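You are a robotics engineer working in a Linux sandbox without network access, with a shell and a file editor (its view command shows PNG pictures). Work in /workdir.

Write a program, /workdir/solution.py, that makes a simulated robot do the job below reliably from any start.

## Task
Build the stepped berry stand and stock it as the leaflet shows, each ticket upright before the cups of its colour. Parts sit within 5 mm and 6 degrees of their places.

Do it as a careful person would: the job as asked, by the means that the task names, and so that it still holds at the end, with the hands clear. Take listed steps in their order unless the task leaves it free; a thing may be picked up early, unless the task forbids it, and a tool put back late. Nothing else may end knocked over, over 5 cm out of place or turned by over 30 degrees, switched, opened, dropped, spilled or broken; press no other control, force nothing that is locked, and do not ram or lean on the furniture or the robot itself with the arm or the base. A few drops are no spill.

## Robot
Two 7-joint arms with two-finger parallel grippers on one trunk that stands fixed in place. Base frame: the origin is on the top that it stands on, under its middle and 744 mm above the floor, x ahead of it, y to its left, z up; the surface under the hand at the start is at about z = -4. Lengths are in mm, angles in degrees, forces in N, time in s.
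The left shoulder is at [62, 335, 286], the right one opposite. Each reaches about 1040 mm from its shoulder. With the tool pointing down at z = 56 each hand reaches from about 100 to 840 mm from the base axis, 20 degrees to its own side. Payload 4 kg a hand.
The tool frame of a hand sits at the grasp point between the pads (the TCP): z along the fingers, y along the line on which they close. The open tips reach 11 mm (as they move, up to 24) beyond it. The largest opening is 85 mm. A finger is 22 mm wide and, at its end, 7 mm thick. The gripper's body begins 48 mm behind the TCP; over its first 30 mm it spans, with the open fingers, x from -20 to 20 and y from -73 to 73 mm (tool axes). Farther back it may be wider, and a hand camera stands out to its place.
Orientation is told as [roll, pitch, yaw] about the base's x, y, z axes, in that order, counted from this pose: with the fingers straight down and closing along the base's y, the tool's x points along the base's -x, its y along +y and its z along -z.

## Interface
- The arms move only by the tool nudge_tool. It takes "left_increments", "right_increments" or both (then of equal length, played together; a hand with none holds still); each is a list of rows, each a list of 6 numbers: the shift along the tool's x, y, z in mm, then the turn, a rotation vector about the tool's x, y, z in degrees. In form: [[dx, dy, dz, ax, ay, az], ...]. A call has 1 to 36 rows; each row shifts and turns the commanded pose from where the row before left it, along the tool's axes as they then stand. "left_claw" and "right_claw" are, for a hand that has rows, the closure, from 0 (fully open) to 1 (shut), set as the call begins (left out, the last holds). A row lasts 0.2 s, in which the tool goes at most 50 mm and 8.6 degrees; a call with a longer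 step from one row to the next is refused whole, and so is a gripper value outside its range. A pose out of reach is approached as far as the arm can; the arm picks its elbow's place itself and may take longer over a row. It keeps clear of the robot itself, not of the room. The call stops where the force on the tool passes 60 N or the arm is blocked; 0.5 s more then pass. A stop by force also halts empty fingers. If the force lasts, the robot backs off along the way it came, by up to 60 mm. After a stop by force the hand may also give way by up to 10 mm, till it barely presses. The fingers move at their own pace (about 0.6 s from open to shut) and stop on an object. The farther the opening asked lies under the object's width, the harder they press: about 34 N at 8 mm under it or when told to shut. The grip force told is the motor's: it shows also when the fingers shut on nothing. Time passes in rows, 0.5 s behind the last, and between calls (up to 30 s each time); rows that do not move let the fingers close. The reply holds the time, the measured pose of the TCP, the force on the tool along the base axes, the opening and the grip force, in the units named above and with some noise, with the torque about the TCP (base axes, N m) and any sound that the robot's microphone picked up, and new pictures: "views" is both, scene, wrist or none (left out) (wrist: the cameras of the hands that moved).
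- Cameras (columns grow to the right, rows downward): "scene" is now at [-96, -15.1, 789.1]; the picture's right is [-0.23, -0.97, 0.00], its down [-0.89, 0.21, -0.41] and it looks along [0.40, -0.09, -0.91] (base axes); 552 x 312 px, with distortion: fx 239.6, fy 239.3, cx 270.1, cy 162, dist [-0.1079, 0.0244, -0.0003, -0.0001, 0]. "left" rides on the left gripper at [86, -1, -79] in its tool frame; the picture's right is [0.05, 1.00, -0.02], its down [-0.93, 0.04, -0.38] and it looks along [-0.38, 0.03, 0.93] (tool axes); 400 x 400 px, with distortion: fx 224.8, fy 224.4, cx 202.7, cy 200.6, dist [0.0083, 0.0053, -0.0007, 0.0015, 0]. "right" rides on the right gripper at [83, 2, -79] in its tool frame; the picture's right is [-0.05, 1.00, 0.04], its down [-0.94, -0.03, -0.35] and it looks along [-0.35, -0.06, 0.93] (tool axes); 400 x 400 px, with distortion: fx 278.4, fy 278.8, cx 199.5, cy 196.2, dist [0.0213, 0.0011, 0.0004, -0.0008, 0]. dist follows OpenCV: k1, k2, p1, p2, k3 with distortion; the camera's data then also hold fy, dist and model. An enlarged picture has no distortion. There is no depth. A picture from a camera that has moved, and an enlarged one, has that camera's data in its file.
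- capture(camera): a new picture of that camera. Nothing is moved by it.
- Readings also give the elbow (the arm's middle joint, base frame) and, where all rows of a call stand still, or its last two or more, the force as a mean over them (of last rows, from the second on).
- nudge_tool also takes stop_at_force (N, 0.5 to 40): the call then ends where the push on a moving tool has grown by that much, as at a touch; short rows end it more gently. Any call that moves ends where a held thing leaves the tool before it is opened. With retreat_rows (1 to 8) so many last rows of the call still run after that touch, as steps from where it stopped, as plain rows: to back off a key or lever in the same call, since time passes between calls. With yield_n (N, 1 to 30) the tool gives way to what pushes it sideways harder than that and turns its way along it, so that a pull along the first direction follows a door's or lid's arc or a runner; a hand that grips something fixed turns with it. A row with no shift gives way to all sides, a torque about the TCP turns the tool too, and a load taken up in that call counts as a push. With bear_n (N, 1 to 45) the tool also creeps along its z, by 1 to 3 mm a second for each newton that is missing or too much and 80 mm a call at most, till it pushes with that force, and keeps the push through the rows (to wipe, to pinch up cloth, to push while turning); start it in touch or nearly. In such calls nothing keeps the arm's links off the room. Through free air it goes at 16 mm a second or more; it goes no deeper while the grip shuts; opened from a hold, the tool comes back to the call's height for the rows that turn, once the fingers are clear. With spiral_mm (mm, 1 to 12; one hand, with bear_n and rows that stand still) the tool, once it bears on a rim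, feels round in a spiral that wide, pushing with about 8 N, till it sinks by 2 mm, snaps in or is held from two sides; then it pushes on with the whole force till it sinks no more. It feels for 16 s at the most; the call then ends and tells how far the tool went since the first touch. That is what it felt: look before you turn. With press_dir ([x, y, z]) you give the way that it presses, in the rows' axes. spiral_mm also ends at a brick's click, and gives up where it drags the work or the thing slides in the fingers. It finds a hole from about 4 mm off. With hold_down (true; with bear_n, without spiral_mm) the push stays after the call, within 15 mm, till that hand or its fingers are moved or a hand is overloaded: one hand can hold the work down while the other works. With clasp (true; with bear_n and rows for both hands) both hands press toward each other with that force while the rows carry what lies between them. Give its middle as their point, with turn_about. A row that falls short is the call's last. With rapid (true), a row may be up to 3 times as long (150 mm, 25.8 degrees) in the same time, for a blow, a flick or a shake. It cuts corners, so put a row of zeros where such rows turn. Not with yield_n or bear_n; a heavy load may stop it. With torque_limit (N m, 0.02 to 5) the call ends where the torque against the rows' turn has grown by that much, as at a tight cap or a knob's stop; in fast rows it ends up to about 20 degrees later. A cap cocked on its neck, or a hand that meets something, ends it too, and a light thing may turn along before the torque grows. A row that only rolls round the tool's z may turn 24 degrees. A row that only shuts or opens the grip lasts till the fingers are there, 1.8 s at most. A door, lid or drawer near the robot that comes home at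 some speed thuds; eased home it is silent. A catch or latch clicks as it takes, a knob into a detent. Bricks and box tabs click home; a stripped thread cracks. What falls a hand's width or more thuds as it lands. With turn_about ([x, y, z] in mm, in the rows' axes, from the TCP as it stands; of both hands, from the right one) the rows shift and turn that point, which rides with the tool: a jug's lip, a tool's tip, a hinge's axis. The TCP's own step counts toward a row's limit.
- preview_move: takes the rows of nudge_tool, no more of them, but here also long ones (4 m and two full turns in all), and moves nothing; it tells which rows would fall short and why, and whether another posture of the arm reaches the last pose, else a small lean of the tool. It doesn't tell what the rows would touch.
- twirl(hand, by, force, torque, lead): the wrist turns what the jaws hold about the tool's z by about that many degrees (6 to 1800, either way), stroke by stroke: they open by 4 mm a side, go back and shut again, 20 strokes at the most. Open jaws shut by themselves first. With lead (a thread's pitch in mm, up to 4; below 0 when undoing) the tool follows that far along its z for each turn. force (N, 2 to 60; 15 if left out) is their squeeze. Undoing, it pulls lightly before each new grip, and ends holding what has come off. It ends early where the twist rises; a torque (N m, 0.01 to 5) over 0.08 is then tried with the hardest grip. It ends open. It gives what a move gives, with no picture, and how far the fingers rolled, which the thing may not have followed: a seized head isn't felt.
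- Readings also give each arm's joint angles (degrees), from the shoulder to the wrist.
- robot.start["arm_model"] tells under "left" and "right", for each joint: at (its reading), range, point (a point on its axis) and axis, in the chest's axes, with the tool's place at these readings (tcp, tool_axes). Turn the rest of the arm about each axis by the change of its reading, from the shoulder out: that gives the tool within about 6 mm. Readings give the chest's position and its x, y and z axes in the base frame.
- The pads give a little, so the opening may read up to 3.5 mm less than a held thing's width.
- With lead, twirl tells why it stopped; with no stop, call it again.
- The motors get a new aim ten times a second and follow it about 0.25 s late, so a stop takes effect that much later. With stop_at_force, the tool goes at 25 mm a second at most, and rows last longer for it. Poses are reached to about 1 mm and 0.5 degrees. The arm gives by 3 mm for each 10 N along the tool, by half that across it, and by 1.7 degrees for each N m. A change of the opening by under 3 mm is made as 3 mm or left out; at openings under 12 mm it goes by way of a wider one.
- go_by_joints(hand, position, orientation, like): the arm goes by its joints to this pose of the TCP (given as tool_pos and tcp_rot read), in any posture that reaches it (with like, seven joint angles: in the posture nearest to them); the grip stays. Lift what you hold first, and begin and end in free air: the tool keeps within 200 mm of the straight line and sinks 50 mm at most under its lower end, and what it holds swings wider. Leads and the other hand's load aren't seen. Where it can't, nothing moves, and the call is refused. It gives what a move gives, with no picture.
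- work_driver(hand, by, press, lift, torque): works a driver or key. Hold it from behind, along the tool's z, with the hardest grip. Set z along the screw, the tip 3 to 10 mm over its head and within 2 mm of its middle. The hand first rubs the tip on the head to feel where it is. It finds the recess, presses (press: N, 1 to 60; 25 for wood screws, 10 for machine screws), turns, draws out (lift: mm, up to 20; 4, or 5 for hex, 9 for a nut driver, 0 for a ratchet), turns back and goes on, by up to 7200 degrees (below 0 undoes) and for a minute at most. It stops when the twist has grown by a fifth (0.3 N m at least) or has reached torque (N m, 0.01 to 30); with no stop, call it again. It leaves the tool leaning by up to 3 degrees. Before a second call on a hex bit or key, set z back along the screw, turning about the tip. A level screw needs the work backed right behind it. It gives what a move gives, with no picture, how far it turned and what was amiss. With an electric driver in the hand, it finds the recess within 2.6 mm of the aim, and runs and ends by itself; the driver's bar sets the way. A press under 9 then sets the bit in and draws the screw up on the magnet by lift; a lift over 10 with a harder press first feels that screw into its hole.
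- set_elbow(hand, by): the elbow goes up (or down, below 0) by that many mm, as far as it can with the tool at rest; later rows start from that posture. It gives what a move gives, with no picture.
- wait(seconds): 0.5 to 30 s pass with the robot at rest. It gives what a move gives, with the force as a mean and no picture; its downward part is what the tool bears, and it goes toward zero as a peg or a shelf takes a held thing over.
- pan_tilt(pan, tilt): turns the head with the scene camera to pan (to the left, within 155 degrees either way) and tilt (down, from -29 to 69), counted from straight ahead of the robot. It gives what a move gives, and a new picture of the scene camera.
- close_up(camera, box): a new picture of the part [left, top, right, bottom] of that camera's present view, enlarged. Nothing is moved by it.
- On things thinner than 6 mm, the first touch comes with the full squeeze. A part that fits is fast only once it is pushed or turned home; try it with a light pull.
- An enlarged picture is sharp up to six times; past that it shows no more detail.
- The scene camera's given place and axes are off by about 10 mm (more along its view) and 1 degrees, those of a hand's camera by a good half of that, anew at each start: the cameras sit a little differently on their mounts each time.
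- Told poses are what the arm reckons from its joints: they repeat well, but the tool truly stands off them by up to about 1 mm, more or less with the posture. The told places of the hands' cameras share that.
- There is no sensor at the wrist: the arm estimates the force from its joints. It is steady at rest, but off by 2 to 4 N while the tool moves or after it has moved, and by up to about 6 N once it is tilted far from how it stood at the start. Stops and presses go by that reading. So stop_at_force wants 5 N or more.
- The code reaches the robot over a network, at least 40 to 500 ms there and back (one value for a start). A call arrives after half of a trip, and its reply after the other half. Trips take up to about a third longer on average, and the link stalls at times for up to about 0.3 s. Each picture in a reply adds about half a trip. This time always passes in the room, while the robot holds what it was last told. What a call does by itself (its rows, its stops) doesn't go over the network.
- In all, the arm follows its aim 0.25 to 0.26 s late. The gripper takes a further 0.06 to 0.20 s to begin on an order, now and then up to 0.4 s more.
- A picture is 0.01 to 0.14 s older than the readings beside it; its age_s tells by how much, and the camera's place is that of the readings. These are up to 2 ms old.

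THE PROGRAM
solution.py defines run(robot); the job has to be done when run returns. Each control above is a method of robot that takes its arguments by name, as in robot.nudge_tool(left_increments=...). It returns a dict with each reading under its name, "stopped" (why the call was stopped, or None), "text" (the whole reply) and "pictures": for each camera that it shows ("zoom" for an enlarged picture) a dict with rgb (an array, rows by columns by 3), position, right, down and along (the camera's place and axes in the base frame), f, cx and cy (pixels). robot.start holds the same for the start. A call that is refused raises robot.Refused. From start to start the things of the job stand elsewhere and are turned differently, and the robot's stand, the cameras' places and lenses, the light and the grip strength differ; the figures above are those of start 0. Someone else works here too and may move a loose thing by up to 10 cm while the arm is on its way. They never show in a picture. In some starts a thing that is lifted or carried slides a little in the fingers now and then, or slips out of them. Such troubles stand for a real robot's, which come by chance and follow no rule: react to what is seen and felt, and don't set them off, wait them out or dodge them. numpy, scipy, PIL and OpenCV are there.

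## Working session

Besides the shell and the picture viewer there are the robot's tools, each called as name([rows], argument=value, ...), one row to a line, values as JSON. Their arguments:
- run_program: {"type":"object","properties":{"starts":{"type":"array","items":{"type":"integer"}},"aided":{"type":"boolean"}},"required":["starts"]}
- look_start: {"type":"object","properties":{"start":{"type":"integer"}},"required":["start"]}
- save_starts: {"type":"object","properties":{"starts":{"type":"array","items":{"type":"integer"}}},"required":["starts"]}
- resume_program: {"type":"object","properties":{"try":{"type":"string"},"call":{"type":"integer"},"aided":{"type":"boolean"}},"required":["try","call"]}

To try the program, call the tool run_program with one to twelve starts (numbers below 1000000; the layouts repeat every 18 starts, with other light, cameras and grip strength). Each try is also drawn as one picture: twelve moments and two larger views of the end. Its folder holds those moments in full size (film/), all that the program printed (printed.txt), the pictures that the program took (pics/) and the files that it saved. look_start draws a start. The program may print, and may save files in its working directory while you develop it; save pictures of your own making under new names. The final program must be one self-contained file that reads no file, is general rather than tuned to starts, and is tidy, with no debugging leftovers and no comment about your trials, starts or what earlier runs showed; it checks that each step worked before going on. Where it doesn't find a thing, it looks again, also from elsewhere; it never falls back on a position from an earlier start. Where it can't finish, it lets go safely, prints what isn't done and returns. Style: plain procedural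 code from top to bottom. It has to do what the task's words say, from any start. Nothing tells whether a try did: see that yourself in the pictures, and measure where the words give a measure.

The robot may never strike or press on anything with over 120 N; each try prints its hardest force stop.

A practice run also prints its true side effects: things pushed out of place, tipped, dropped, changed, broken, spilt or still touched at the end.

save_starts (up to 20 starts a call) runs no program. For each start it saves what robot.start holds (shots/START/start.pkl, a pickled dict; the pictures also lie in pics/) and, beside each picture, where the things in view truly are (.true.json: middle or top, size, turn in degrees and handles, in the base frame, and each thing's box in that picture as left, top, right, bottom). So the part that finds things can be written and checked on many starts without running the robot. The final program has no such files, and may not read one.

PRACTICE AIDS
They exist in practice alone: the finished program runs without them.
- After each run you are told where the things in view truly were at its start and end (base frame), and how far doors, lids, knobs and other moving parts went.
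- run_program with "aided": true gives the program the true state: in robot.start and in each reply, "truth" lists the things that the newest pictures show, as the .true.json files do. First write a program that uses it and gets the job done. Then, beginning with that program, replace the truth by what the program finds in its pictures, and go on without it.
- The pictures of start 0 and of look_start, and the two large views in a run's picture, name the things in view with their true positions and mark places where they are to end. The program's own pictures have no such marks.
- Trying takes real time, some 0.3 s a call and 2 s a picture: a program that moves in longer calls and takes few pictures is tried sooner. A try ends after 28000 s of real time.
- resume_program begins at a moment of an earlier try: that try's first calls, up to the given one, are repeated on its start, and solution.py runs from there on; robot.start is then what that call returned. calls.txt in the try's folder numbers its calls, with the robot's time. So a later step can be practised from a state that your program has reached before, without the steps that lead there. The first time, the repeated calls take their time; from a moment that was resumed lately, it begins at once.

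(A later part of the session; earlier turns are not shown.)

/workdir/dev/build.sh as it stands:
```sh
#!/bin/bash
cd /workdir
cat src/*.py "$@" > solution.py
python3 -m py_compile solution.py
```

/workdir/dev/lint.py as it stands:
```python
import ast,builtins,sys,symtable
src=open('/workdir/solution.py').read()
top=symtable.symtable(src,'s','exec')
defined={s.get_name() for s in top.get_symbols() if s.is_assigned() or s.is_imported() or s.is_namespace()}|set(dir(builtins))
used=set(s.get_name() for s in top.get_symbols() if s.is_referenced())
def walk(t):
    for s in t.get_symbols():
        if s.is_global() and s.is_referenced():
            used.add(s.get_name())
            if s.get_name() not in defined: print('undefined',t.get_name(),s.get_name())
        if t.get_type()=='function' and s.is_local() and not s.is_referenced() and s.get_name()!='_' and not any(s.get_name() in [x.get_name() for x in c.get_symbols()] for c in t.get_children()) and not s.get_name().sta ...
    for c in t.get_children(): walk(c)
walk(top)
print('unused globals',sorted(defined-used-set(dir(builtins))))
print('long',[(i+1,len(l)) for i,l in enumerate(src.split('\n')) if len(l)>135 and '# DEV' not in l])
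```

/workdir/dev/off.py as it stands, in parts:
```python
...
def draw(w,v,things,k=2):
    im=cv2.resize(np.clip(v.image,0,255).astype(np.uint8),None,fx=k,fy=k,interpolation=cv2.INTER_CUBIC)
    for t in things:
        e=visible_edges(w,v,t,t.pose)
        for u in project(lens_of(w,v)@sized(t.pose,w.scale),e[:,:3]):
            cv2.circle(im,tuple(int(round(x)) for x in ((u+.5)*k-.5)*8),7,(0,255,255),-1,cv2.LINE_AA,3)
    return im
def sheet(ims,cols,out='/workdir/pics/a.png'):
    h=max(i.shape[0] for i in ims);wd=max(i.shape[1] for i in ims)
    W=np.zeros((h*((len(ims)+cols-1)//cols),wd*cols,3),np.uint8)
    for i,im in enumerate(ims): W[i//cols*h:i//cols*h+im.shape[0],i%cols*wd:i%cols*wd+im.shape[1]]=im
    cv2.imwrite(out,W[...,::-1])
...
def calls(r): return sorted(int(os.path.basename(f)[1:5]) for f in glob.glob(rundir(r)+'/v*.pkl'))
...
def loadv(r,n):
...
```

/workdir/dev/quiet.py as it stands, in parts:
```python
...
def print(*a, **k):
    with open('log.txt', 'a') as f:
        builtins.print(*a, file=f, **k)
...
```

```bash
cd /workdir && head -5 dev/x_shuffle.py >> dev/x_load.py && dev/build.sh dev/quiet.py dev/x_load.py dev/x_drop.py; python3 dev/lint.py | grep undef; tail -6 dev/x_load.py
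```

```text
        set_fingers(w, hand, g.width + 12); back_off(w, hand)
def any_world(robot):
    w = loaded_world(robot)
    if w is None:
        w = new_world(robot); survey(w); checkpoint(w)
    return w
```

run_program(starts=[110,114,120,125], aided=true)

```text
start 110: the program ran to its end; ended at 6774 s after 3699 calls; force stops 0; side effects: bs blueberry1 broken; picture: runs/061_start110/film.png
truly, at the start (base frame, mm): grooved plinth middle [351.0, -73.0, 7.0], turned -94.0 degrees; stepped side middle [538.0, 266.0, 54.0], turned 76.0 degrees; stepped side middle [587.0, 253.0, 54.0], turned 76.0 degrees; cup tread middle [192.0, 274.0, -3.0], turned -89.0 degrees; cup tread middle [292.0, 244.0, -3.0], turned -88.0 degrees; cup tread middle [423.0, 271.0, -3.0], turned -94.0 degrees; cranberry cup middle [343.0, -589.0, 23.0], turned 58.0 degrees; cranberry cup middle [516.0, -127.0, 23.0], turned 57.0 degrees; cranberry cup middle [566.0, -366.0, 23.0], turned 5.0 degrees; cranberry ticket middle [453.0, -357.0, 14.0], turned -98.0 degrees; blueberry cup middle [266.0, -439.0, 23.0], turned -133.0 degrees; blueberry cup middle [531.0, -480.0, 23.0], turned -178.0 degrees; blueberry ticket middle [442.0, -431.0, 14.0], turned 82.0 degrees; gooseberry cup middle [265.0, -323.0, 23.0], turned 143.0 degrees; gooseberry cup middle [357.0, -315.0, 23.0], turned 99.0 degrees; gooseberry cup middle [115.0, -242.0, 23.0], turned -97.0 degrees
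truly, at the end (base frame, mm): grooved plinth middle [350.0, -73.0, 7.0], turned -95.0 degrees; stepped side middle [350.0, -198.0, 54.0], turned -5.0 degrees; stepped side middle [371.0, 50.0, 54.0], turned -5.0 degrees; cup tread middle [426.0, -78.0, 102.0], turned 85.0 degrees; cup tread middle [361.0, -73.0, 70.0], turned -95.0 degrees; cup tread middle [294.0, -68.0, 38.0], turned -95.0 degrees; cranberry cup middle [367.0, 0.0, 101.0], turned 43.0 degrees; cranberry cup middle [300.0, 7.0, 69.0], turned -23.0 degrees; cranberry cup middle [554.0, -27.0, 16.0], turned -101.0 degrees; cranberry ticket middle [248.0, 10.0, 32.0], turned 85.0 degrees; blueberry cup middle [360.0, -72.0, 101.0], turned 37.0 degrees; blueberry cup middle [248.0, -296.0, 10.0], turned 150.0 degrees; blueberry cup middle [294.0, -69.0, 69.0], turned 118.0 degrees; blueberry ticket middle [423.0, -300.0, -8.0], turned 83.0 degrees; gooseberry cup middle [420.0, -153.0, 133.0], turned 38.0 degrees; gooseberry cup middle [354.0, -147.0, 101.0], turned -171.0 degrees
skipped 4

start 114: the program ran to its end; ended at 9464 s after 4152 calls; force stops 0; side effects: bs blueberry0 broken; bs gooseberry0 broken; picture: runs/061_start114/film.png
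truly, at the start (base frame, mm): grooved plinth middle [263.0, 53.0, 14.0], turned -94.0 degrees; stepped side middle [441.0, 205.0, 59.0], turned 88.0 degrees; stepped side middle [490.0, 204.0, 59.0], turned 88.0 degrees; cup tread middle [171.0, 457.0, 3.0], turned 90.0 degrees; cup tread middle [294.0, 359.0, 3.0], turned -89.0 degrees; cup tread middle [391.0, 361.0, 3.0], turned -99.0 degrees; cranberry cup middle [194.0, -277.0, 29.0], turned -80.0 degrees; cranberry cup middle [339.0, -446.0, 29.0], turned 23.0 degrees; cranberry cup middle [559.0, -266.0, 29.0], turned 162.0 degrees; cranberry ticket middle [406.0, -256.0, 20.0], turned -93.0 degrees; blueberry cup middle [226.0, -165.0, 29.0], turned -106.0 degrees; blueberry cup middle [-10.0, -194.0, 29.0], turned 32.0 degrees; blueberry cup middle [430.0, -64.0, 29.0], turned -80.0 degrees; blueberry ticket middle [410.0, -184.0, 21.0], turned -93.0 degrees; gooseberry cup middle [342.0, -383.0, 29.0], turned 162.0 degrees; gooseberry cup middle [101.0, -166.0, 29.0], turned 80.0 degrees
truly, at the end (base frame, mm): grooved plinth middle [276.0, 53.0, 14.0], turned -91.0 degrees; stepped side middle [288.0, 174.0, 59.0], turned -1.0 degrees; stepped side middle [286.0, -68.0, 59.0], turned -1.0 degrees; cup tread middle [352.0, 53.0, 106.0], turned -91.0 degrees; cup tread middle [286.0, 54.0, 75.0], turned -91.0 degrees; cup tread middle [222.0, 53.0, 44.0], turned 89.0 degrees; cranberry cup middle [223.0, 126.0, 73.0], turned 18.0 degrees; cranberry cup middle [286.0, 125.0, 105.0], turned -28.0 degrees; cranberry cup middle [475.0, -130.0, 18.0], turned 108.0 degrees; cranberry ticket middle [408.0, -256.0, 20.0], turned -92.0 degrees; blueberry cup middle [283.0, 58.0, 105.0], turned 164.0 degrees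; blueberry cup middle [221.0, 54.0, 73.0], turned -125.0 degrees; blueberry cup middle [351.0, 52.0, 136.0], turned 54.0 degrees; blueberry ticket middle [411.0, -184.0, 21.0], turned -92.0 degrees; gooseberry cup middle [284.0, -18.0, 105.0], turned -152.0 degrees; gooseberry cup middle [267.0, -174.0, 19.0], turned 38.0 degrees
skipped 4

start 120: the program ran to its end; ended at 7342 s after 4295 calls; force stops 0; side effects: bs blueberry2 on the floor; bs cranberry1 broken; picture: runs/061_start120/film.png
truly, at the start (base frame, mm): grooved plinth middle [335.0, 50.0, 10.0], turned -105.0 degrees; stepped side middle [551.0, 316.0, 56.0], turned 84.0 degrees; stepped side middle [600.0, 311.0, 56.0], turned 84.0 degrees; cup tread middle [177.0, 515.0, 0.0], turned -128.0 degrees; cup tread middle [379.0, 365.0, 0.0], turned -93.0 degrees; cup tread middle [483.0, 355.0, 0.0], turned -102.0 degrees; cranberry cup middle [333.0, -142.0, 26.0], turned -136.0 degrees; cranberry cup middle [258.0, -155.0, 26.0], turned -162.0 degrees; cranberry cup middle [309.0, -238.0, 26.0], turned -119.0 degrees; cranberry ticket middle [405.0, -269.0, 17.0], turned -102.0 degrees; blueberry cup middle [287.0, -390.0, 26.0], turned 159.0 degrees; blueberry cup middle [484.0, -136.0, 26.0], turned 129.0 degrees; blueberry cup middle [517.0, -69.0, 26.0], turned -51.0 degrees; blueberry ticket middle [389.0, -341.0, 17.0], turned 78.0 degrees; gooseberry cup middle [169.0, -248.0, 26.0], turned -176.0 degrees; gooseberry cup middle [105.0, -21.0, 26.0], turned 151.0 degrees
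truly, at the end (base frame, mm): grooved plinth middle [336.0, 78.0, 10.0], turned -96.0 degrees; stepped side middle [360.0, 199.0, 56.0], turned -6.0 degrees; stepped side middle [334.0, -46.0, 56.0], turned -6.0 degrees; cup tread middle [347.0, 77.0, 72.0], turned 84.0 degrees; cup tread middle [281.0, 84.0, 41.0], turned -96.0 degrees; cup tread middle [412.0, 70.0, 104.0], turned 84.0 degrees; cranberry cup middle [356.0, 150.0, 103.0], turned 155.0 degrees; cranberry cup middle [288.0, 83.0, 64.0], turned -131.0 degrees; cranberry cup middle [420.0, 141.0, 134.0], turned -43.0 degrees; cranberry ticket middle [370.0, -219.0, -5.0], turned 76.0 degrees; blueberry cup middle [347.0, 76.0, 103.0], turned -142.0 degrees; blueberry cup middle [413.0, 70.0, 134.0], turned 113.0 degrees; blueberry cup middle [-329.0, 690.0, -725.0], turned 84.0 degrees; blueberry ticket middle [359.0, -280.0, -5.0], turned 67.0 degrees; gooseberry cup middle [405.0, -4.0, 134.0], turned 148.0 degrees; gooseberry cup middle [339.0, 3.0, 103.0], turned 128.0 degrees
skipped 4

start 125: the program ran to its end; ended at 3633 s after 2462 calls; force stops 0; side effects: bs blueberry2 broken; picture: runs/061_start125/film.png
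truly, at the start (base frame, mm): grooved plinth middle [403.0, 43.0, 15.0], turned 174.0 degrees; stepped side middle [564.0, 348.0, 64.0], turned 91.0 degrees; stepped side middle [617.0, 349.0, 64.0], turned 91.0 degrees; cup tread middle [179.0, 373.0, 4.0], turned -96.0 degrees; cup tread middle [394.0, 390.0, 4.0], turned -107.0 degrees; cup tread middle [476.0, 358.0, 4.0], turned -102.0 degrees; cranberry cup middle [191.0, -391.0, 32.0], turned -169.0 degrees; cranberry cup middle [561.0, -329.0, 32.0], turned 24.0 degrees; cranberry cup middle [395.0, -466.0, 32.0], turned -22.0 degrees; cranberry ticket middle [423.0, -255.0, 22.0], turned -102.0 degrees; blueberry cup middle [286.0, -203.0, 32.0], turned 93.0 degrees; blueberry cup middle [182.0, -246.0, 32.0], turned 153.0 degrees; blueberry cup middle [269.0, -323.0, 32.0], turned 42.0 degrees; blueberry ticket middle [439.0, -178.0, 22.0], turned 78.0 degrees; gooseberry cup middle [103.0, 128.0, 32.0], turned -44.0 degrees; gooseberry cup middle [136.0, -166.0, 32.0], turned 90.0 degrees
truly, at the end (base frame, mm): grooved plinth middle [403.0, 43.0, 15.0], turned 174.0 degrees; stepped side middle [270.0, 44.0, 64.0], turned -96.0 degrees; stepped side middle [533.0, 18.0, 64.0], turned -96.0 degrees; cup tread middle [396.0, -39.0, 115.0], turned -5.0 degrees; cup tread middle [401.0, 31.0, 81.0], turned 174.0 degrees; cup tread middle [408.0, 101.0, 47.0], turned 174.0 degrees; cranberry cup middle [479.0, 23.0, 114.0], turned -48.0 degrees; cranberry cup middle [485.0, 92.0, 80.0], turned -2.0 degrees; cranberry cup middle [475.0, -46.0, 148.0], turned -30.0 degrees; cranberry ticket middle [493.0, 149.0, 41.0], turned -6.0 degrees; blueberry cup middle [407.0, 101.0, 80.0], turned -144.0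 degrees; blueberry cup middle [394.0, -39.0, 148.0], turned 170.0 degrees; blueberry cup middle [401.0, 32.0, 113.0], turned -115.0 degrees; blueberry ticket middle [355.0, -132.0, 8.0], turned 65.0 degrees; gooseberry cup middle [321.0, 39.0, 114.0], turned 38.0 degrees; gooseberry cup middle [316.0, -32.0, 148.0], turned 83.0 degrees
skipped 1
```

```bash
cd /workdir && cat > dev/h.sh <<'E'
#!/bin/bash
cd /workdir
grep -E "TROUBLE|LOST|SOUND|GLIDE|REFUSED|EXAMINE|^The |^Not done|^On |DROP|SKIP| cost |wedge|== call" runs/$1/log.txt | sed 's/array//g; s/  */ /g; s/ clock.*//; s/TROUBLE: /T:/; s/\.[0-9]*\([] ]\)/\1/g' | cut -c1-${2:-110} | tr '\n' '|' | sed 's/== call/\n@/g'
E
chmod +x dev/h.sh; dev/h.sh 061_start110 | cut -c1-420 | grep -E "DROP|T:|EXAM|SKIP" | head -64
```

```text
@ 117|tread right cost 4 lean 12 [192 274 -9]|LOST []|T:the tread slipped out.|
@ 133| EXAMINE tread (([192.97, 274.85, 3]), 0) 0.98|tread right cost 6 lean 24 [192 274 -9]|LOST []|T:the tread slipped out.|
@ 166| EXAMINE tread (([197.82, 275.31, 3]), 0) 0.97|tread right cost 5 lean 12 [197 275 -9]|
@ 209|red cup right cost 2 lean 24 [ 516 -125 -9 ]| slid 1 wedge 3 2 3 False|DROP red cup [ 518 -124 117]| [258] SOUND ['heard: thud']| match 0.15LOST []|T:the red cup slipped out.|
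@ 268| EXAMINE red cup (([ 517.26, -126.37, 24]), 0) 0.93|red cup left cost 3 lean 24 [ 517 -126 -9]| slid 2 wedge 3 2 4 False|
@ 442|red cup right cost 2 lean 24 [ 565 -365 -9]| slid 2 wedge 3 2 5 False|DROP red cup [ 567 -301 134]| match 0.09LOST [('cranberry cup', [510.0, -329.0, 13], 83), ('cranberry ticket', [448.0, -357.0, 14], 4)]|T:the red cup slipped out.|
@ 522| EXAMINE red cup (([ 508.89, -329.35, 12]), 82) 0.78|red cup right cost 19 lean 26 [ 542 -325 8]| red ticket 1 green ticket 0.91T:the green ticket has been moved.|
@ 552|red cup right cost 20 lean 30 [ 542 -326 8 ]|T:the fingers met something beside the red cup.|
@ 575|red cup right cost 21 lean 30 [ 541 -323 8 ]| slid 20 wedge 2 -0 7 True| slid 16 wedge 1 1 5 True|T:the fingers did not get hold of the red cup.|
@ 681|red cup left cost 18 lean 34 [ 542 -327 8]|T:the red cup is not where it was.|
@ 689|red cup left cost 25 lean 24 [ 536 -319 8]|T:the red cup is not where it was.|
@ 697|red cup left cost 19 lean 34 [ 545 -323 8]| slid 2 wedge 1 1 0 False| slid 2 wedge 2 2 1 False| [888] SOUND ['heard: thud']|T:the red cup is not in its seat.|
@ 890| EXAMINE red cup (([547.33, -25.74, 12]), 82) 0.76|red cup right cost 31 lean 24 [579 -35 7]| red cup 0.33T:the red cup is not where it was.|
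@ 908| EXAMINE red cup (([560.46, -26.04, 24 ]), 0) 0.72|red cup left cost 9 lean 24 [560 -26 -9]| red cup 0.28T:the red cup is not where it was.|
@ 928| EXAMINE red cup (([560.21, -26.22, 24]), 0) 0.73|red cup left cost 11 lean 24 [560 -26 -9]| red cup 0.4T:the red cup is not where it was.|
@ 961| EXAMINE red cup (([560.43, -26.07, 24]), 0) 0.74|red cup left cost 11 lean 24 [560 -26 -9]| red cup 0.36T:the red cup is not where it was.|
@ 981| EXAMINE red cup (([547.06, -26.03, 12]), 82) 0.78|red cup right cost 35 lean 24 [579 -35 7]| red cup 0.27T:the red cup is not where it was.|
@ 1000| EXAMINE red cup (([560.49, -25.82, 24]), 0) 0.72|red cup left cost 14 lean 24 [560 -25 -9]| red cup 0.4T:the red cup is not where it was.|
@ 1033| EXAMINE red cup (([559.53, -32.46, 24 ]), 0) 0.76|red cup left cost 12 lean 24 [559 -32 -9]| red cup 0.36T:the red cup is not where it was.|SKIP red cup|
@ 1058| EXAMINE red cup (([561.77, -28.03, 12]), 82) 0.72|blue cup right cost 3 lean 24 [ 532 -479 -9 ]| slid 1 wedge 2 2 3 False|
@ 1149|blue cup left cost 3 lean 24 [ 265 -439 -9]| slid 2 wedge 2 2 4 False|DROP blue cup [ 318 -275 145]| [1216] SOUND ['heard: thud']| match 0.14LOST [('cranberry cup', [554.0, -27.0, 16], 101), ('cranberry ticket', [448.0, -357.0, 14], 4), ('b|T:the blue cup slipped out.|
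@ 1225| EXAMINE blue cup (([ 277.63, -243.49, 12]), 82) 0.78|blue cup right cost 8 lean 32 [ 80 -456 -9 ]| slid 2 wedge 2 1 1 False|DROP blue cup [ 352 -311 146]| match 0.11LOST [('cranberry cup', [554.0, -27.0, 16], 101), ('cranberry ticket', [448.0, -357.0, 14], 4), ('b|T:the blue cup slipped out.|
@ 1318| EXAMINE blue cup (([ 349.81, -312.36, 89]), 2) 0.85|blue cup left cost 3 lean 23 [ 348 -311 56 ]| slid 2 wedge 3 2 3 False|
@ 1417|T:the blue cup had to be pushed into the open.|
@ 1424| EXAMINE blue cup (([ 240 , -275.45, 12 ]), 82) 0.72|blue cup left cost 21 lean 30 [ 273 -281 7]|T:the fingers met something beside the blue cup.|
@ 1487|blue cup left cost 21 lean 30 [ 273 -281 8]|T:the fingers met something beside the blue cup.|
@ 1506|blue cup left cost 26 lean 30 [ 273 -281 8]|T:the fingers met something beside the blue cup.|
@ 1546|blue cup left cost 23 lean 30 [ 273 -281 8]|T:the fingers met something beside the blue cup.|
@ 1595|blue cup left cost 24 lean 30 [ 273 -281 8]|T:the fingers met something beside the blue cup.|
@ 1634|blue cup left cost 26 lean 30 [ 273 -280 8]|T:the fingers met something beside the blue cup.|
@ 1692|blue cup left cost 33 lean 24 [ 273 -280 9]| slid 19 wedge 3 -0 10 True| GLIDE 1741 wanted [ 1 11 -42 -1 0 -0] miss [ 0 8 9 -1 0 -0 ] [ 68 48 -15 93 55 22 56] [ 66 44 -19 97 52 27 58|T:the left hand fell short.|
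@ 1743|blue cup left cost 34 lean 24 [ 273 -281 9]| slid 17 wedge 2 -1 7 True| GLIDE 1790 wanted [ -1 10 -44 -1 -0 -0] miss [-2 9 11 -1 -0 -0] [ 72 49 -13 93 54 24 48] [ 70 45 -16 95 51 30|T:the left hand fell short.|
@ 1792|blue cup right cost 41 lean 30 [ 273 -275 9]| blue cup 0.32T:the blue cup is not where it was.|
@ 1813| EXAMINE blue cup (([ 239.36, -273.26, 12]), 82) 0.72|T:the blue cup had to be pushed into the open.|
@ 1836| EXAMINE blue cup (([ 233.87, -273.96, 12]), 82) 0.74|blue cup left cost 53 lean 24 [ 266 -266 8]|T:the fingers met something beside the blue cup.|
@ 1873|blue cup left cost 42 lean 24 [ 266 -266 8]| slid 18 wedge 1 -2 18 True| GLIDE 1954 wanted [ 0 -8 -40 0 0 -0] miss [ 2 -5 11 0 0 0 ] [ 74 50 -15 88 53 35 -144] [ 74 47 -16 90 51 38 -|T:the left hand fell short.|
@ 1956|blue cup left cost 51 lean 20 [ 266 -266 8]| blue cup 0.34T:the blue cup is not where it was.|SKIP blue cup|
@ 1969| EXAMINE blue cup (([ 247 , -296.48, 12]), 82) 0.83|green cup right cost 3 lean 24 [ 356 -315 -9]| slid 2 wedge 1 1 0 False| slid 1 wedge 2 2 1 False|T:the fingers did not get hold of the green cup.|
@ 2163|green cup left cost 2 lean 24 [ 357 -315 -9]| green cup 0.74T:the green cup has been moved.|
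@ 2166|green cup left cost 2 lean 24 [ 271 -333 -9]| slid 2 wedge 3 2 3 False|DROP green cup [ 282 -294 123]| match 0.17LOST [('cranberry cup', [554.0, -27.0, 16], 101), ('cranberry ticket', [453.0, -358.0, 14], 5), ('b|T:the green cup slipped out.|
@ 2249| EXAMINE green cup (([ 307.97, -310.11, 12]), 82) 0.84|green cup left cost 26 lean 17 [ 330 -334 7 ]| green cup 0.4T:the green cup has been moved.|
@ 2269| EXAMINE green cup (([ 388.19, -367.88, 12]), 82) 0.84|green cup right cost 16 lean 45 [ 359 -350 7]| red ticket 0.81T:the red ticket has been moved.|
@ 2300|green cup right cost 15 lean 35 [ 358 -352 7]| green ticket 0.8T:the green ticket has been moved.|
@ 2308|green cup right cost 16 lean 35 [ 358 -350 7]| green cup 0.0T:the green cup is not where it was.|
@ 2346| EXAMINE green cup (([ 388 , -367 , 12]), 82) 0.84|green cup left cost 19 lean 35 [ 334 -334 7]|T:the green cup is not where it was.|
@ 2379|green cup right cost 18 lean 35 [ 359 -350 7]| green cup 0.0T:the green cup is not where it was.|
@ 2413| EXAMINE green cup (([ 388.06, -367.76, 12]), 82) 0.82|green cup right cost 19 lean 35 [ 359 -350 7]| slid 3 wedge 3 2 3 False|DROP green cup [ 399 -378 95]| match 0.09LOST [('cranberry cup', [554.0, -27.0, 16], 101), ('cranberry ticket', [454.0, -358.0, 14], 5), ('b|T:the green cup slipped out.|
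@ 2504| EXAMINE green cup (([ 302.65, -305.39, 19]), 4) 0.63|green cup left cost 7 lean 28 [ 303 -307 -13]| green cup 0.32T:the green cup is not where it was.|
@ 2540| EXAMINE green cup (([ 354.95, -417.54, 12]), 82) 0.84|green cup left cost 19 lean 35 [ 338 -327 7]|T:the green cup is not where it was.|
@ 2560|green cup left cost 22 lean 35 [ 330 -333 7]| slid 1 wedge 3 3 0 False|T:the green cup is not where it was.|
@ 2748|green cup right cost 61 lean 41 [ 323 -323 7]| green cup 0.0T:the green cup is not where it was.|
@ 2752| EXAMINE green cup (([ 309.14, -313.79, 12]), 82) 0.82|green cup right cost 6 lean 58 [ 283 -292 7]| slid 1 wedge 3 2 3 False|
@ 2837|red ticket right cost 4 lean 24 [ 456 -358 -5]|DROP red ticket [ 451 -387 120]|LOST [('cranberry cup', [554.0, -27.0, 16], 101), ('cranberry ticket', [450.0, -357.0, 9], 90), ('blueberry cu|T:the red ticket slipped out.|
@ 2859| EXAMINE red ticket (([ 441.66, -355.59, 8]), 89) 0.98|red ticket left cost 42 lean 35 [ 469 -360 8 ]|red ticket left cost 52 lean 9 [594 310 -4]|T:the red ticket is not in its seat.|
@ 3062| EXAMINE red ticket (([235.01, 12 , 26]), 92) 1.0|red ticket right cost 35 lean 14 [223 12 25]|red ticket left cost 52 lean 60 [315 155 -7]|
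@ 3243|blue ticket right cost 5 lean 12 [ 444 -431 -5]|DROP blue ticket [ 426 -244 128]|LOST [('cranberry cup', [554.0, -27.0, 16], 101), ('cranberry ticket', [248.0, 9.0, 32], 5), ('blueberry cup',|T:the blue ticket slipped out.|
@ 3268| EXAMINE blue ticket (([ 44.93, -27.26, 133]), 6) 0.48| EXAMINE blue ticket (([ 7.97, -19.12, 90]), 27) 0.8|T:no blue ticket can be taken to its seat.|
@ 3299|T:no blue ticket can be taken to its seat.|
@ 3303|T:no blue ticket can be taken to its seat.|
@ 3318|T:no blue ticket can be taken to its seat.|
@ 3320|T:no blue ticket can be taken to its seat.|
@ 3322|T:no blue ticket can be taken to its seat.|
@ 3337|T:no blue ticket can be taken to its seat.|
@ 3339|T:no blue ticket can be taken to its seat.|
```

```bash
cd /workdir && sed -i "s/s\/array\/\/g;/s\/array\/\/g; s\/ *match.*LOST.*\/L\/; s\/LOST.*\/L\/; s\/GLIDE.*\/GLIDE\/; s\/the \/\/g; s\/EXAMINE\/EX\/; s\/is not where it was\/notwhere\/; s\/fingers met something beside\/met\/;/" dev/h.sh; for s in 114 125; do echo; echo $s; dev/h.sh 061_start$s | cut -c1-250 | grep -E "DROP|T:|EX|SKIP" | awk '{k=$0; sub(/^@ [0-9]*/,"",k); if(k!=p) print; p=k}' | head -48; done
```

```text
114
@ 154|red cup left cost 2 lean 24 [ 193 -276 -2]| slid 2 wedge 3 2 2 False|DROP red cup [263 -21 161]|L|T:red cup slipped out.|
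@ 207| EX red cup (([279 , -23.07, 109]), 31) 0.82|red cup right cost 3 lean 7 [262 -21 81]| slid 18 wedge 3 2 6 True| slid 2 wedge 2 2 1 False|T:fingers did not get hold of red cup.|
@ 331|red cup right cost 12 lean 8 [263 -19 81]|T:red cup notwhere.|
@ 338|red cup left cost 8 lean 14 [252 -23 81]| red cup 0.0T:red cup notwhere.|
@ 358| EX red cup (([269 , -21.25, 54]), 12) 0.92|red cup right cost 2 lean 24 [ 558 -265 -2]| slid 3 wedge 3 2 4 False|DROP red cup [ 513 -122 135 ]|L|T:red cup slipped out.|
@ 427| EX red cup (([269 , -21.31, 105]), 1) 0.77|red cup left cost 3 lean 24 [269 -21 72]| slid 20 wedge 3 1 5 True| slid 20 wedge 2 1 6 True|T:fingers did not get hold of red cup.|
@ 756|T:no red cup can be taken to its seat.|
@ 835|T:no red cup can be taken to its seat.|SKIP red cup|
@ 839|blue cup left cost 3 lean 24 [ 225 -164 -2]| slid 3 wedge 2 2 3 False|DROP blue cup [208 13 160]|L|T:blue cup slipped out.|
@ 913| EX blue cup (([77.92, 2 , 18]), 82) 0.73|blue cup left cost 3 lean 24 [429 -62 -2]| slid 2 wedge 2 2 2 False|DROP blue cup [431 -63 123]|L|T:blue cup slipped out.|
@ 1007| EX blue cup (([ 10.67, 8.52, 100]), 43) 0.41| EX blue cup (([401.44, -96.04, 18 ]), 82) 0.73|blue cup left cost 4 lean 24 [ -10 -193 -2]| slid 1 wedge 3 2 2 False|DROP blue cup [ -7 -193 123]|L|T:blue cup slipped out.|
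@ 1095| EX blue cup (([ -54.77, -195.84, 18]), 82) 0.87|blue cup right cost 10 lean 58 [ -22 -201 14]| slid 2 wedge 3 2 3 False|
@ 1203|T:blue cup had to be pushed into open.|
@ 1211| EX blue cup (([419.99, -90.33, 18]), 82) 0.89|blue cup right cost 17 lean 38 [438 -63 14]| slid 1 wedge 3 2 1 False|T:blue cup is not in its seat.|
@ 1308| EX blue cup (([281.57, 43.66, 109]), 39) 0.76|blue cup left cost 4 lean 16 [261 49 84]| slid 3 wedge 3 2 6 False|T:blue cup is not in its seat.|
@ 1433| EX blue cup (([284.57, 69.07, 103]), 76) 0.73|T:blue cup had to be pushed into open.|
@ 1469| EX blue cup (([271.57, 59.95, 101]), 68) 0.76|blue cup right cost 22 lean 32 [272 29 89]| slid 1 wedge 2 2 2 False|T:blue cup is not in its seat.|
@ 1559| EX blue cup (([274.45, 48.93, 109]), 17) 0.78|blue cup left cost 7 lean 10 [264 50 77]| slid 17 wedge 3 2 6 True| slid 1 wedge 2 2 3 False|
@ 1707|T:no blue cup can be taken to its seat.|
@ 1707|T:blue cup had to be pushed into open.|
@ 1718| EX blue cup (([ 63.27, -57.21, 18]), 82) 0.75|T:blue cup had to be pushed into open.|
@ 1746| EX blue cup (([ 97.64, -45.18, 18]), 82) 0.76|blue cup left cost 32 lean 17 [ 98 -12 14]| slid 2 wedge 2 2 2 False|T:blue cup is not in its seat.|
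@ 1859| EX blue cup (([337.71, 47.16, 136]), 2) 0.73|green cup left cost 2 lean 24 [ 101 -166 -2]| slid 2 wedge 3 2 2 False|
@ 1933|green cup left cost 3 lean 24 [ 342 -382 -2]| slid 1 wedge 3 2 3 False|DROP green cup [ 320 -306 128]|L|T:green cup slipped out.|
@ 2012| EX green cup (([ 364.68, -306.84, 27]), 61) 0.83|green cup right cost 8 lean 29 [ 335 -307 11 ]| slid 2 wedge 3 2 5 False|T:green cup is not in its seat.|
@ 2118| EX green cup (([245.91, -16.17, 62]), 40) 1.0|green cup left cost 3 lean 24 [ 478 -321 -2]| green cup 0.85T:green cup notwhere.|
@ 2171|green cup right cost 3 lean 24 [ 570 -337 -2]| slid 2 wedge 2 2 1 False|T:green cup is not in its seat.|
@ 2293| EX green cup (([253.41, -76.51, 23 ]), 119) 0.67| green cup 0.0T:green cup notwhere.|
@ 2315| EX green cup (([264.88, -76 , 33]), 39) 0.48| EX green cup (([288.42, -70.53, 111]), 117) 0.76|green cup left cost 48 lean 27 [302 -44 127]| slid 12 wedge 3 1 8 True| green cup 0.16T:green cup notwhere.|
@ 2436|The red cup has left its seat.|The green cup has left its seat.|The blue cup has left its seat.|The blue cup has left its seat.|The blue cup has left its seat.| EX red cup (([217.09, 119.83, 75]), 2) 0.79| EX green cup (([289.15, -78.09, 104 ]
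@ 2608| EX red cup (([213.95, 120.31, 75]), 0) 0.75|red cup right cost 10 lean 24 [213 120 42]| slid 2 wedge 2 2 2 False|
@ 2710|blue cup right cost 5 lean 43 [340 64 120]| slid 3 wedge 2 2 1 False| slid 18 wedge 3 1 5 True|T:fingers did not get hold of blue cup.|
@ 3009|blue cup right cost 9 lean 26 [215 49 42]|T:blue cup notwhere.|
@ 3111|blue cup right cost 20 lean 38 [223 38 42]| blue cup 0.33T:blue cup notwhere.|
@ 3132| EX blue cup (([103.39, 48 , 18]), 82) 0.73|T:blue cup had to be pushed into open.|
@ 3155| EX blue cup (([106.64, 98.63, 18]), 82) 0.3| EX blue cup (([106.01, 99.38, 18 ]), 82) 0.31| EX blue cup (([ 99.39, 106 , 19]), 120) 0.35| EX blue cup (([105.56, 99.67, 18]), 82) 0.3| EX blue cup (([101.35, 104.28, 18]), 82) 0.63|blue cup righ
@ 3247|blue cup right cost 25 lean 17 [121 77 14]| slid 1 wedge 3 2 2 False|T:blue cup is not in its seat.|
@ 3335| EX blue cup (([341.73, 43.52, 140]), 18) 0.68|blue cup left cost 7 lean 48 [331 43 109 ]| slid 3 wedge 3 2 4 False|
@ 3420|T:green cup had to be pushed into open.|SKIP green cup|
@ 3435| EX green cup (([ 255.28, -183.99, 19]), 82) 0.83|green cup left cost 20 lean 17 [ 245 -215 14]| slid 2 wedge 3 2 3 False|L|T:green cup slipped out.|
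@ 3525| EX green cup (([288.22, 11.37, 64]), 42) 0.68| green cup 0.0T:green cup notwhere.|
@ 3548| EX green cup (([208.92, -24 , 75]), 2) 0.78|green cup left cost 7 lean 24 [209 -25 42]| slid 1 wedge 3 2 2 False|L|T:green cup slipped out.|
@ 3667| EX green cup (([304.03, -18.49, 63]), 43) 0.83| green cup 0.0T:green cup notwhere.|
@ 3687|The blue cup has left its seat.| EX green cup (([265.82, -28.45, 98]), 68) 0.73| EX blue cup (([267.67, 57.23, 109]), 29) 0.63|blue cup right cost 8 lean 37 [277 45 80]| slid 14 wedge 3 1 4 True| [3765] SOUND ['heard: thud']| blue cup 0.44T:bl
@ 3783| EX blue cup (([244.87, 64.28, 53]), 0) 0.64|T:no blue cup can be taken to its seat.|
@ 3799|T:no blue cup can be taken to its seat.|
@ 3857|T:no blue cup can be taken to its seat.|SKIP blue cup|
@ 3861|green cup left cost 11 lean 28 [296 -32 86]| slid 1 wedge 2 2 2 False|T:green cup did not go into its seat.|

125
@ 258|red cup left cost 2 lean 24 [ 190 -390 -3]| slid 2 wedge 3 2 2 False|DROP red cup [ 420 -130 163]| [368] SOUND ['heard: thud']|L|T:red cup slipped out.|
@ 378| EX red cup (([ 371 , -210.63, 19]), 82) 0.72|red cup left cost 17 lean 26 [ 405 -203 14]| slid 2 wedge 3 3 1 False| slid 1 wedge 4 3 1 False|
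@ 667|blue cup right cost 2 lean 24 [ 285 -203 -3]| slid 2 wedge 4 3 2 False|DROP blue cup [ 332 -158 130]|L|T:blue cup slipped out.|
@ 752| EX blue cup (([ 330.73, -159.03, 32]), 0) 0.88|blue cup right cost 3 lean 24 [ 330 -159 -3]| slid 2 wedge 4 3 2 False|
@ 856|blue cup left cost 3 lean 24 [ 267 -323 -3]| slid 0 wedge 3 3 1 False|DROP blue cup [ 391 -107 183]| [932] SOUND ['heard: thud']|L|T:blue cup slipped out.|
@ 942| EX blue cup (([ 333.72, -149.91, 19]), 82) 0.76|blue cup left cost 18 lean 26 [ 363 -129 14]| blue ticket 1.0T:blue ticket has been moved.|
@ 975|blue cup left cost 19 lean 30 [ 364 -129 14]| slid 17 wedge 4 2 2 True| slid 2 wedge 3 3 0 False|T:fingers did not get hold of blue cup.|
@ 1100|blue cup left cost 23 lean 30 [ 362 -130 14]| slid 2 wedge 4 3 0 False| blue cup 0.0T:blue cup notwhere.|
@ 1212| EX blue cup (([ 358.92, -158.98, 19 ]), 82) 0.78|blue cup left cost 24 lean 26 [ 383 -133 14]| slid 1 wedge 4 4 1 False|T:blue cup did not go into its seat.|
@ 1436|blue cup right cost 2 lean 24 [ 300 -210 -3]| slid 1 wedge 4 4 0 False| slid 2 wedge 4 5 0 False|T:fingers did not get hold of blue cup.|
@ 2020|red ticket left cost 3 lean 12 [ 425 -256 0]|DROP red ticket [ 432 -229 129]|L|T:red ticket slipped out.|
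@ 2042| EX red ticket (([ 425.42, -257.14, 30]), 0) 0.98|red ticket right cost 3 lean 12 [ 425 -257 0]|
@ 2098|blue ticket right cost 3 lean 12 [ 445 -180 0]|DROP blue ticket [ 438 -206 129]|L|T:blue ticket slipped out.|
@ 2120| EX blue ticket (([ 448.49, -121.66, 9 ]), 85) 0.89|T:blue ticket had to be pushed into open.|
@ 2159| EX blue ticket (([ 393.85, -122.64, 7]), 88) 0.96|T:blue ticket had to be pushed into open.|
@ 2184| EX blue ticket (([ 363.66, -138.37, 7]), 85) 1.0|blue ticket right cost 52 lean 44 [ 375 -143 8]|T:blue ticket cannot be set down as it is held.|
@ 2315|T:blue ticket cannot be set down as it is held.|
@ 2398|T:blue ticket cannot be set down as it is held.|On freeing right hand: blue ticket cannot be set down as it is held.|SKIP blue ticket|
@ 2416|green ticket right cost 3 lean 24 [ 407 -332 0]| green ticket 0.9T:green ticket notwhere.|
```

```bash
cd /workdir && cat > dev/blk.sh <<'E'
#!/bin/bash
awk -v n="$2" '/^== call/{p=($3==n)} p' /workdir/runs/$1/log.txt | sed 's/  */ /g; s/\(\.[0-9]\)[0-9]*\([] ]\)/\1\2/g' | grep -v "^ trace" | cut -c1-${3:-100}
E
chmod +x dev/blk.sh; dev/blk.sh 061_start114 1211; dev/blk.sh 061_start114 1746; dev/blk.sh 061_start114 2012; python3 -c "
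exec(open('dev/off.py').read())
for a,b in ((1211,1308),(1746,1859),(2012,2118)): print([c for c in calls('061_start114') if a<c<=b])"
```

```text
== call 1211 clock 2795.0 cpu 1079
 SEEK blue cup scene (array([419.52, -90.61, 18.7 ]), 82) 0.87
 EXAMINE blue cup (array([419.99, -90.33, 18.9]), 82) 0.89
blue cup right cost 17.6 lean 38 [438.5 -63.5 14.3]
 loose [-0.3 0. 0.4 -0.0] 0.87
 loose [-0.0 0.0 -0. 0.0] 0.86
 loose [ 0.6 0.0 -0.5 0.0] 0.85
 slid 1.8 wedge 3.4 2.6 1.9 False
 match 0.9 held [ 0.5 -0.2 -0.3 -0.2 -1.4 0.4] 43.9 2.4
 match 0.6 held [-0.5 0.2 0.3 0.2 1.4 -0.4] 43.9 1.8
 match 0.5 held [0.1 0. 0.3 0. 1. 0. ] 43.9 2.1
 watch [ 0.3 -0.8 -0.1] 0.7 699
 stand [ 0.7 -0.8 -0.4 -0.0] 0.65
 match 0.5 held [-0.1 -0. -0.3 -0. -1. -0. ] 43.9 2.4
 stand [-0. 0. 0. -0.] 0.0
 match 0.4 held [-2.2 0. -0.2 0.0 10.5 0.0] 43.6 2.9
 in [ 2.4 7.8 1.3 9.9 -3.3 0.0]
 match 0.4 held [-0.1 -0. 0.3 0. 3. -0. ] 43.9 2.4
 stand [-0.0 0.5 -0.9 -0.0] 0.2
 match 0.1 held [-0. 0. 0. -0. 0. -0.] 43.9 1.6
 in [ 0.4 0.1 -0.0 -0.3 0.0 0.3]
 stand [-0.0 -0.9 -0.3 -0.0] 0.71
 seat blue cup [ 0.0 -0.0 -0.1 -0.1 -0.1 -0. ] 0.2 69
TROUBLE: the blue cup is not in its seat.
== call 1746 clock 3928.8 cpu 1335
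 stand [-0.6 0.2 0.1 0.1] 0.77
 stand [-0.2 -0.1 0.0 0.1] 0.82
 stand [ 0.1 0.4 -0.0 0.1] 0.77
 seat red cup [ 1.7 0.8 0.3 -0.1 0.0 -0. ] 0.6 214
 seat blue cup [-0.6 0.7 0.8 0.0 0.7 0.0] 0.7 240
 seat blue cup [-0.7 0.5 -0.0 -0.1 0.0 0.0] 0.7 290
 seat red cup [-1.1 -1.7 0.3 0.3 0.6 -0.0] 0.7 280
 SEEK blue cup scene (array([ 97.67, -45.05, 18.7 ]), 82) 0.93
 EXAMINE blue cup (array([ 97.64, -45.18, 18.7]), 82) 0.76
blue cup left cost 32.7 lean 17 [ 98.7 -12.6 14.2]
 loose [ 0.7 -0.0 0.9 0.0] 0.96
 loose [ 0.5 0.0 -0.0 0.0] 0.56
 loose [-1.0 0.1 -0.4 0.1] 0.78
 slid 2.4 wedge 2.8 2.6 2.3 False
 match 0.9 held [ 0.1 0. 0.0 0.0 -0.4 -0.0] 43.9 2.4
 match 0.8 held [ 0.2 0. 0.0 0.0 -1.4 -0.2] 43.9 2.4
 match 0.7 held [ 0.1 -0.0 0.6 -0.1 0.4 0.3] 43.9 2.7
 watch [ 0.0 -0.1 0. ] 0.7 730
 stand [-0.4 1.4 0.1 0.0] 0.77
 match 0.7 held [ 0.2 0. -0.4 0.0 -0. 0. ] 43.9 2.5
 stand [ 0.0 0.4 0.1 -0.0] 0.74
 match 0.6 held [-0.7 0. -0.2 0. 1.5 0. ] 43.9 3.1
 in [-0.0 1.6 1.2 1.4 0.2 0.2]
 stand [-0.4 0.2 0.2 -0.0] 0.72
 seat blue cup [ 1.0 -0.6 2.9 -2.2 -7.1 -119.9] 0.8 64
TROUBLE: the blue cup is not in its seat.
== call 2012 clock 4425.0 cpu 1354
 SEEK green cup scene False 0.0
 SEEK green cup right (array([ 346.01, -182.75, 128.2]), 79) 0.35
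 SEEK green cup scene (array([ 366.3 , -307.87, 24.7]), 61) 1.0
 EXAMINE green cup (array([ 364.68, -306.84, 27.6]), 61) 0.83
green cup right cost 8.4 lean 29 [ 335.9 -307.9 11.7 ]
 loose [ 0.1 -0.1 0.3 0.0] 0.87
 loose [-0.2 0. 0.0 -0.0] 0.82
 loose [ 0.0 0.1 -0.1 -0.0] 0.86
 slid 2.6 wedge 3.4 2.6 5.6 False
 match 0.9 held [-0.1 0.0 0.4 -0.0 -0.5 0.0] 43.9 4.2
 match 0.5 held [-0.4 0.0 0.8 -0.0 -0.5 0.0] 43.9 5.3
 match 0.4 held [ 0.8 -0.0 -0.9 0.0 1. -0.0] 43.9 4.9
 watch [ 0.4 -0.8 -0.0] 0.6 583
 stand [ 0.5 -0.5 0.3 0.2] 0.67
 match 0.3 held [-0. -0. -0. -0. 0. 0.] 43.9 4.9
 stand [ 0.0 -0.1 0.2 0. ] 0.47
 match 0.1 held [ 0. 0. 0. 0. -0. -0.] 43.2 3.4
 in [ 0.1 1.7 -2.0 0.3 -0.1 -0.3]
 stand [ 0.0 -0.5 -0.4 0.2 ] 0.67
 seat green cup [ -0.4 5.4 6.2 9.9 -25.5 -176.1] 0.4 86
TROUBLE: the green cup is not in its seat.
[1217, 1220, 1223, 1226, 1230, 1234, 1236, 1268, 1270, 1279, 1283, 1284, 1286, 1290, 1293, 1297, 1308]
[1755, 1758, 1761, 1766, 1769, 1772, 1775, 1780, 1806, 1808, 1833, 1835, 1844, 1848, 1849, 1851, 1855, 1859]
[2018, 2021, 2022, 2023, 2024, 2025, 2026, 2027, 2028, 2029, 2030, 2033, 2036, 2039, 2042, 2076, 2078, 2098, 2100, 2103, 2107, 2108, 2110, 2114, 2118]
```

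```bash
cd /workdir && cat >> dev/off.py <<'E'
def small(r,ns,cols=5,px=330,only=True,out='/workdir/pics/a.png'):
    ims=[]
    for n in ns:
        rr=r
        if isinstance(n,tuple): rr,n=n
        w,v=loadv(rr,n);held=[t for t in w.held.values() if t]
        im=draw(w,v,held if held and only else [t for t in w.things if t.pose is not None and t.colour],1)
        im=cv2.resize(im,(px,int(px*im.shape[0]/im.shape[1])),interpolation=cv2.INTER_AREA); im=(255*(im/255)**0.7).astype(np.uint8)
        cv2.putText(im,str(n),(2,14),0,.5,(255,255,0));ims.append(im)
    sheet(ims,cols,out)
E
python3 -c "
exec(open('dev/off.py').read())
small('061_start114',[1268,1279,1286,1297,1308,1806,1835,1851,1855,1859,2076,2100,2110,2114,2118])"
```

```text
(no output)
```

View /workdir/pics/a.png

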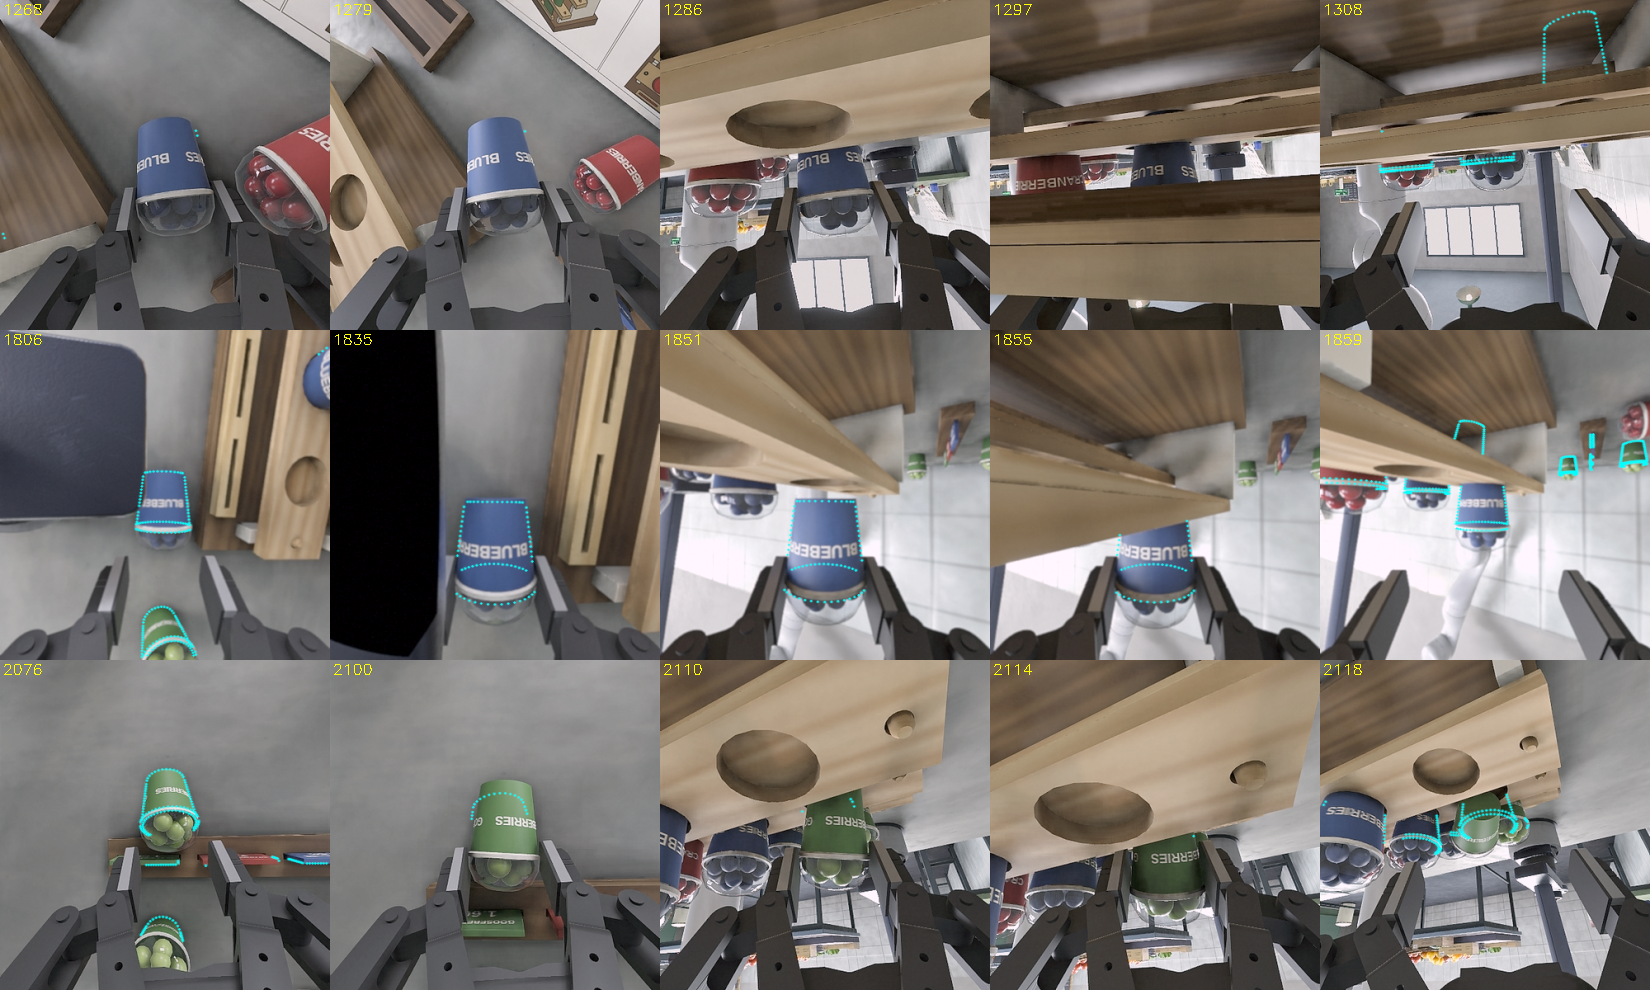

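```bash
cd /workdir && dev/blk.sh 061_start110 1424; dev/blk.sh 061_start110 1487; grep -A8 "== call 1692 " runs/061_start110/log.txt | grep trace | cut -c1-200;  grep -A12 "== call 575 " runs/061_start110/log.txt | grep trace | cut -c1-200; python3 -c "
exec(open('dev/off.py').read())
r='061_start110'; C=calls(r); L=[]
for a,b,k in ((1424,1487,slice(1,None)),(890,908,slice(1,5)),(2308,2346,slice(-1,None)),(552,575,slice(-2,None)),(1692,1743,slice(-1,None))): x=[c for c in C if a<c<=b]; print(x); L+=x[k]
small(r,L)"
```

```text
== call 1424 clock 2406.3 cpu 150
 SEEK blue cup scene (array([ 240.74, -275.76, 12.5]), 82) 0.91
 EXAMINE blue cup (array([ 240.1 , -275.45, 12.7 ]), 82) 0.72
blue cup left cost 21.2 lean 30 [ 273.1 -281.1 7.9]
 loose [ 0.2 0.1 -0.2 -0.0] 0.89
 loose [-0.1 0.0 -0.0 0.0] 0.85
 loose [ 0.0 0.0 -0.1 -0.0] 0.7
 [1485] nudge_tool stopped: stopped in row 3 (left hand): the force on the tool changed by as much a
TROUBLE: the fingers met something beside the blue cup.
== call 1487 clock 2521.7 cpu 153
blue cup left cost 21.9 lean 30 [ 273.6 -281.4 8.1]
 loose [-0.0 0.0 0.2 0.0] 0.91
 loose [-0.1 0.1 -0.0 0.0] 0.89
 loose [-0.1 0.0 -0.1 -0.0] 0.76
 [1504] nudge_tool stopped: stopped in row 3 (left hand): the force on the tool changed by as much a
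TROUBLE: the fingers met something beside the blue cup.
  trace 0.27 -0.28 2/0.0/0.4 3/0.4/1.3 2/0.8/0.9 -0/0.8/0.3 -0/1.2/0.3 0/1.2/0.7 2/1.6/2.4 3/2.0/3.9 5/2.4/4.6 6/2.8/7.1 7/3.2/8.5 8/3.2/8.9 8/3.2/9.3 9/3.2/9.7 10/3.2/10.2 10/3.2/10.0 10/3.2/10.2 10/
  trace 0.27 -0.46 -0/0.7/1.7 -1/0.7/1.1 -3/1.1/0.5 -3/1.1/0.3 -1/1.5/1.5 1/1.5/2.7 3/1.9/4.8 8/2.3/4.8 10/2.3/5.4 10/2.3/5.8 11/2.7/7.1
[1430, 1433, 1436, 1439, 1444, 1482, 1484]
[895, 898, 901, 905, 908]
[2316, 2342, 2344]
[560, 570, 572]
[1700, 1716, 1718]
```

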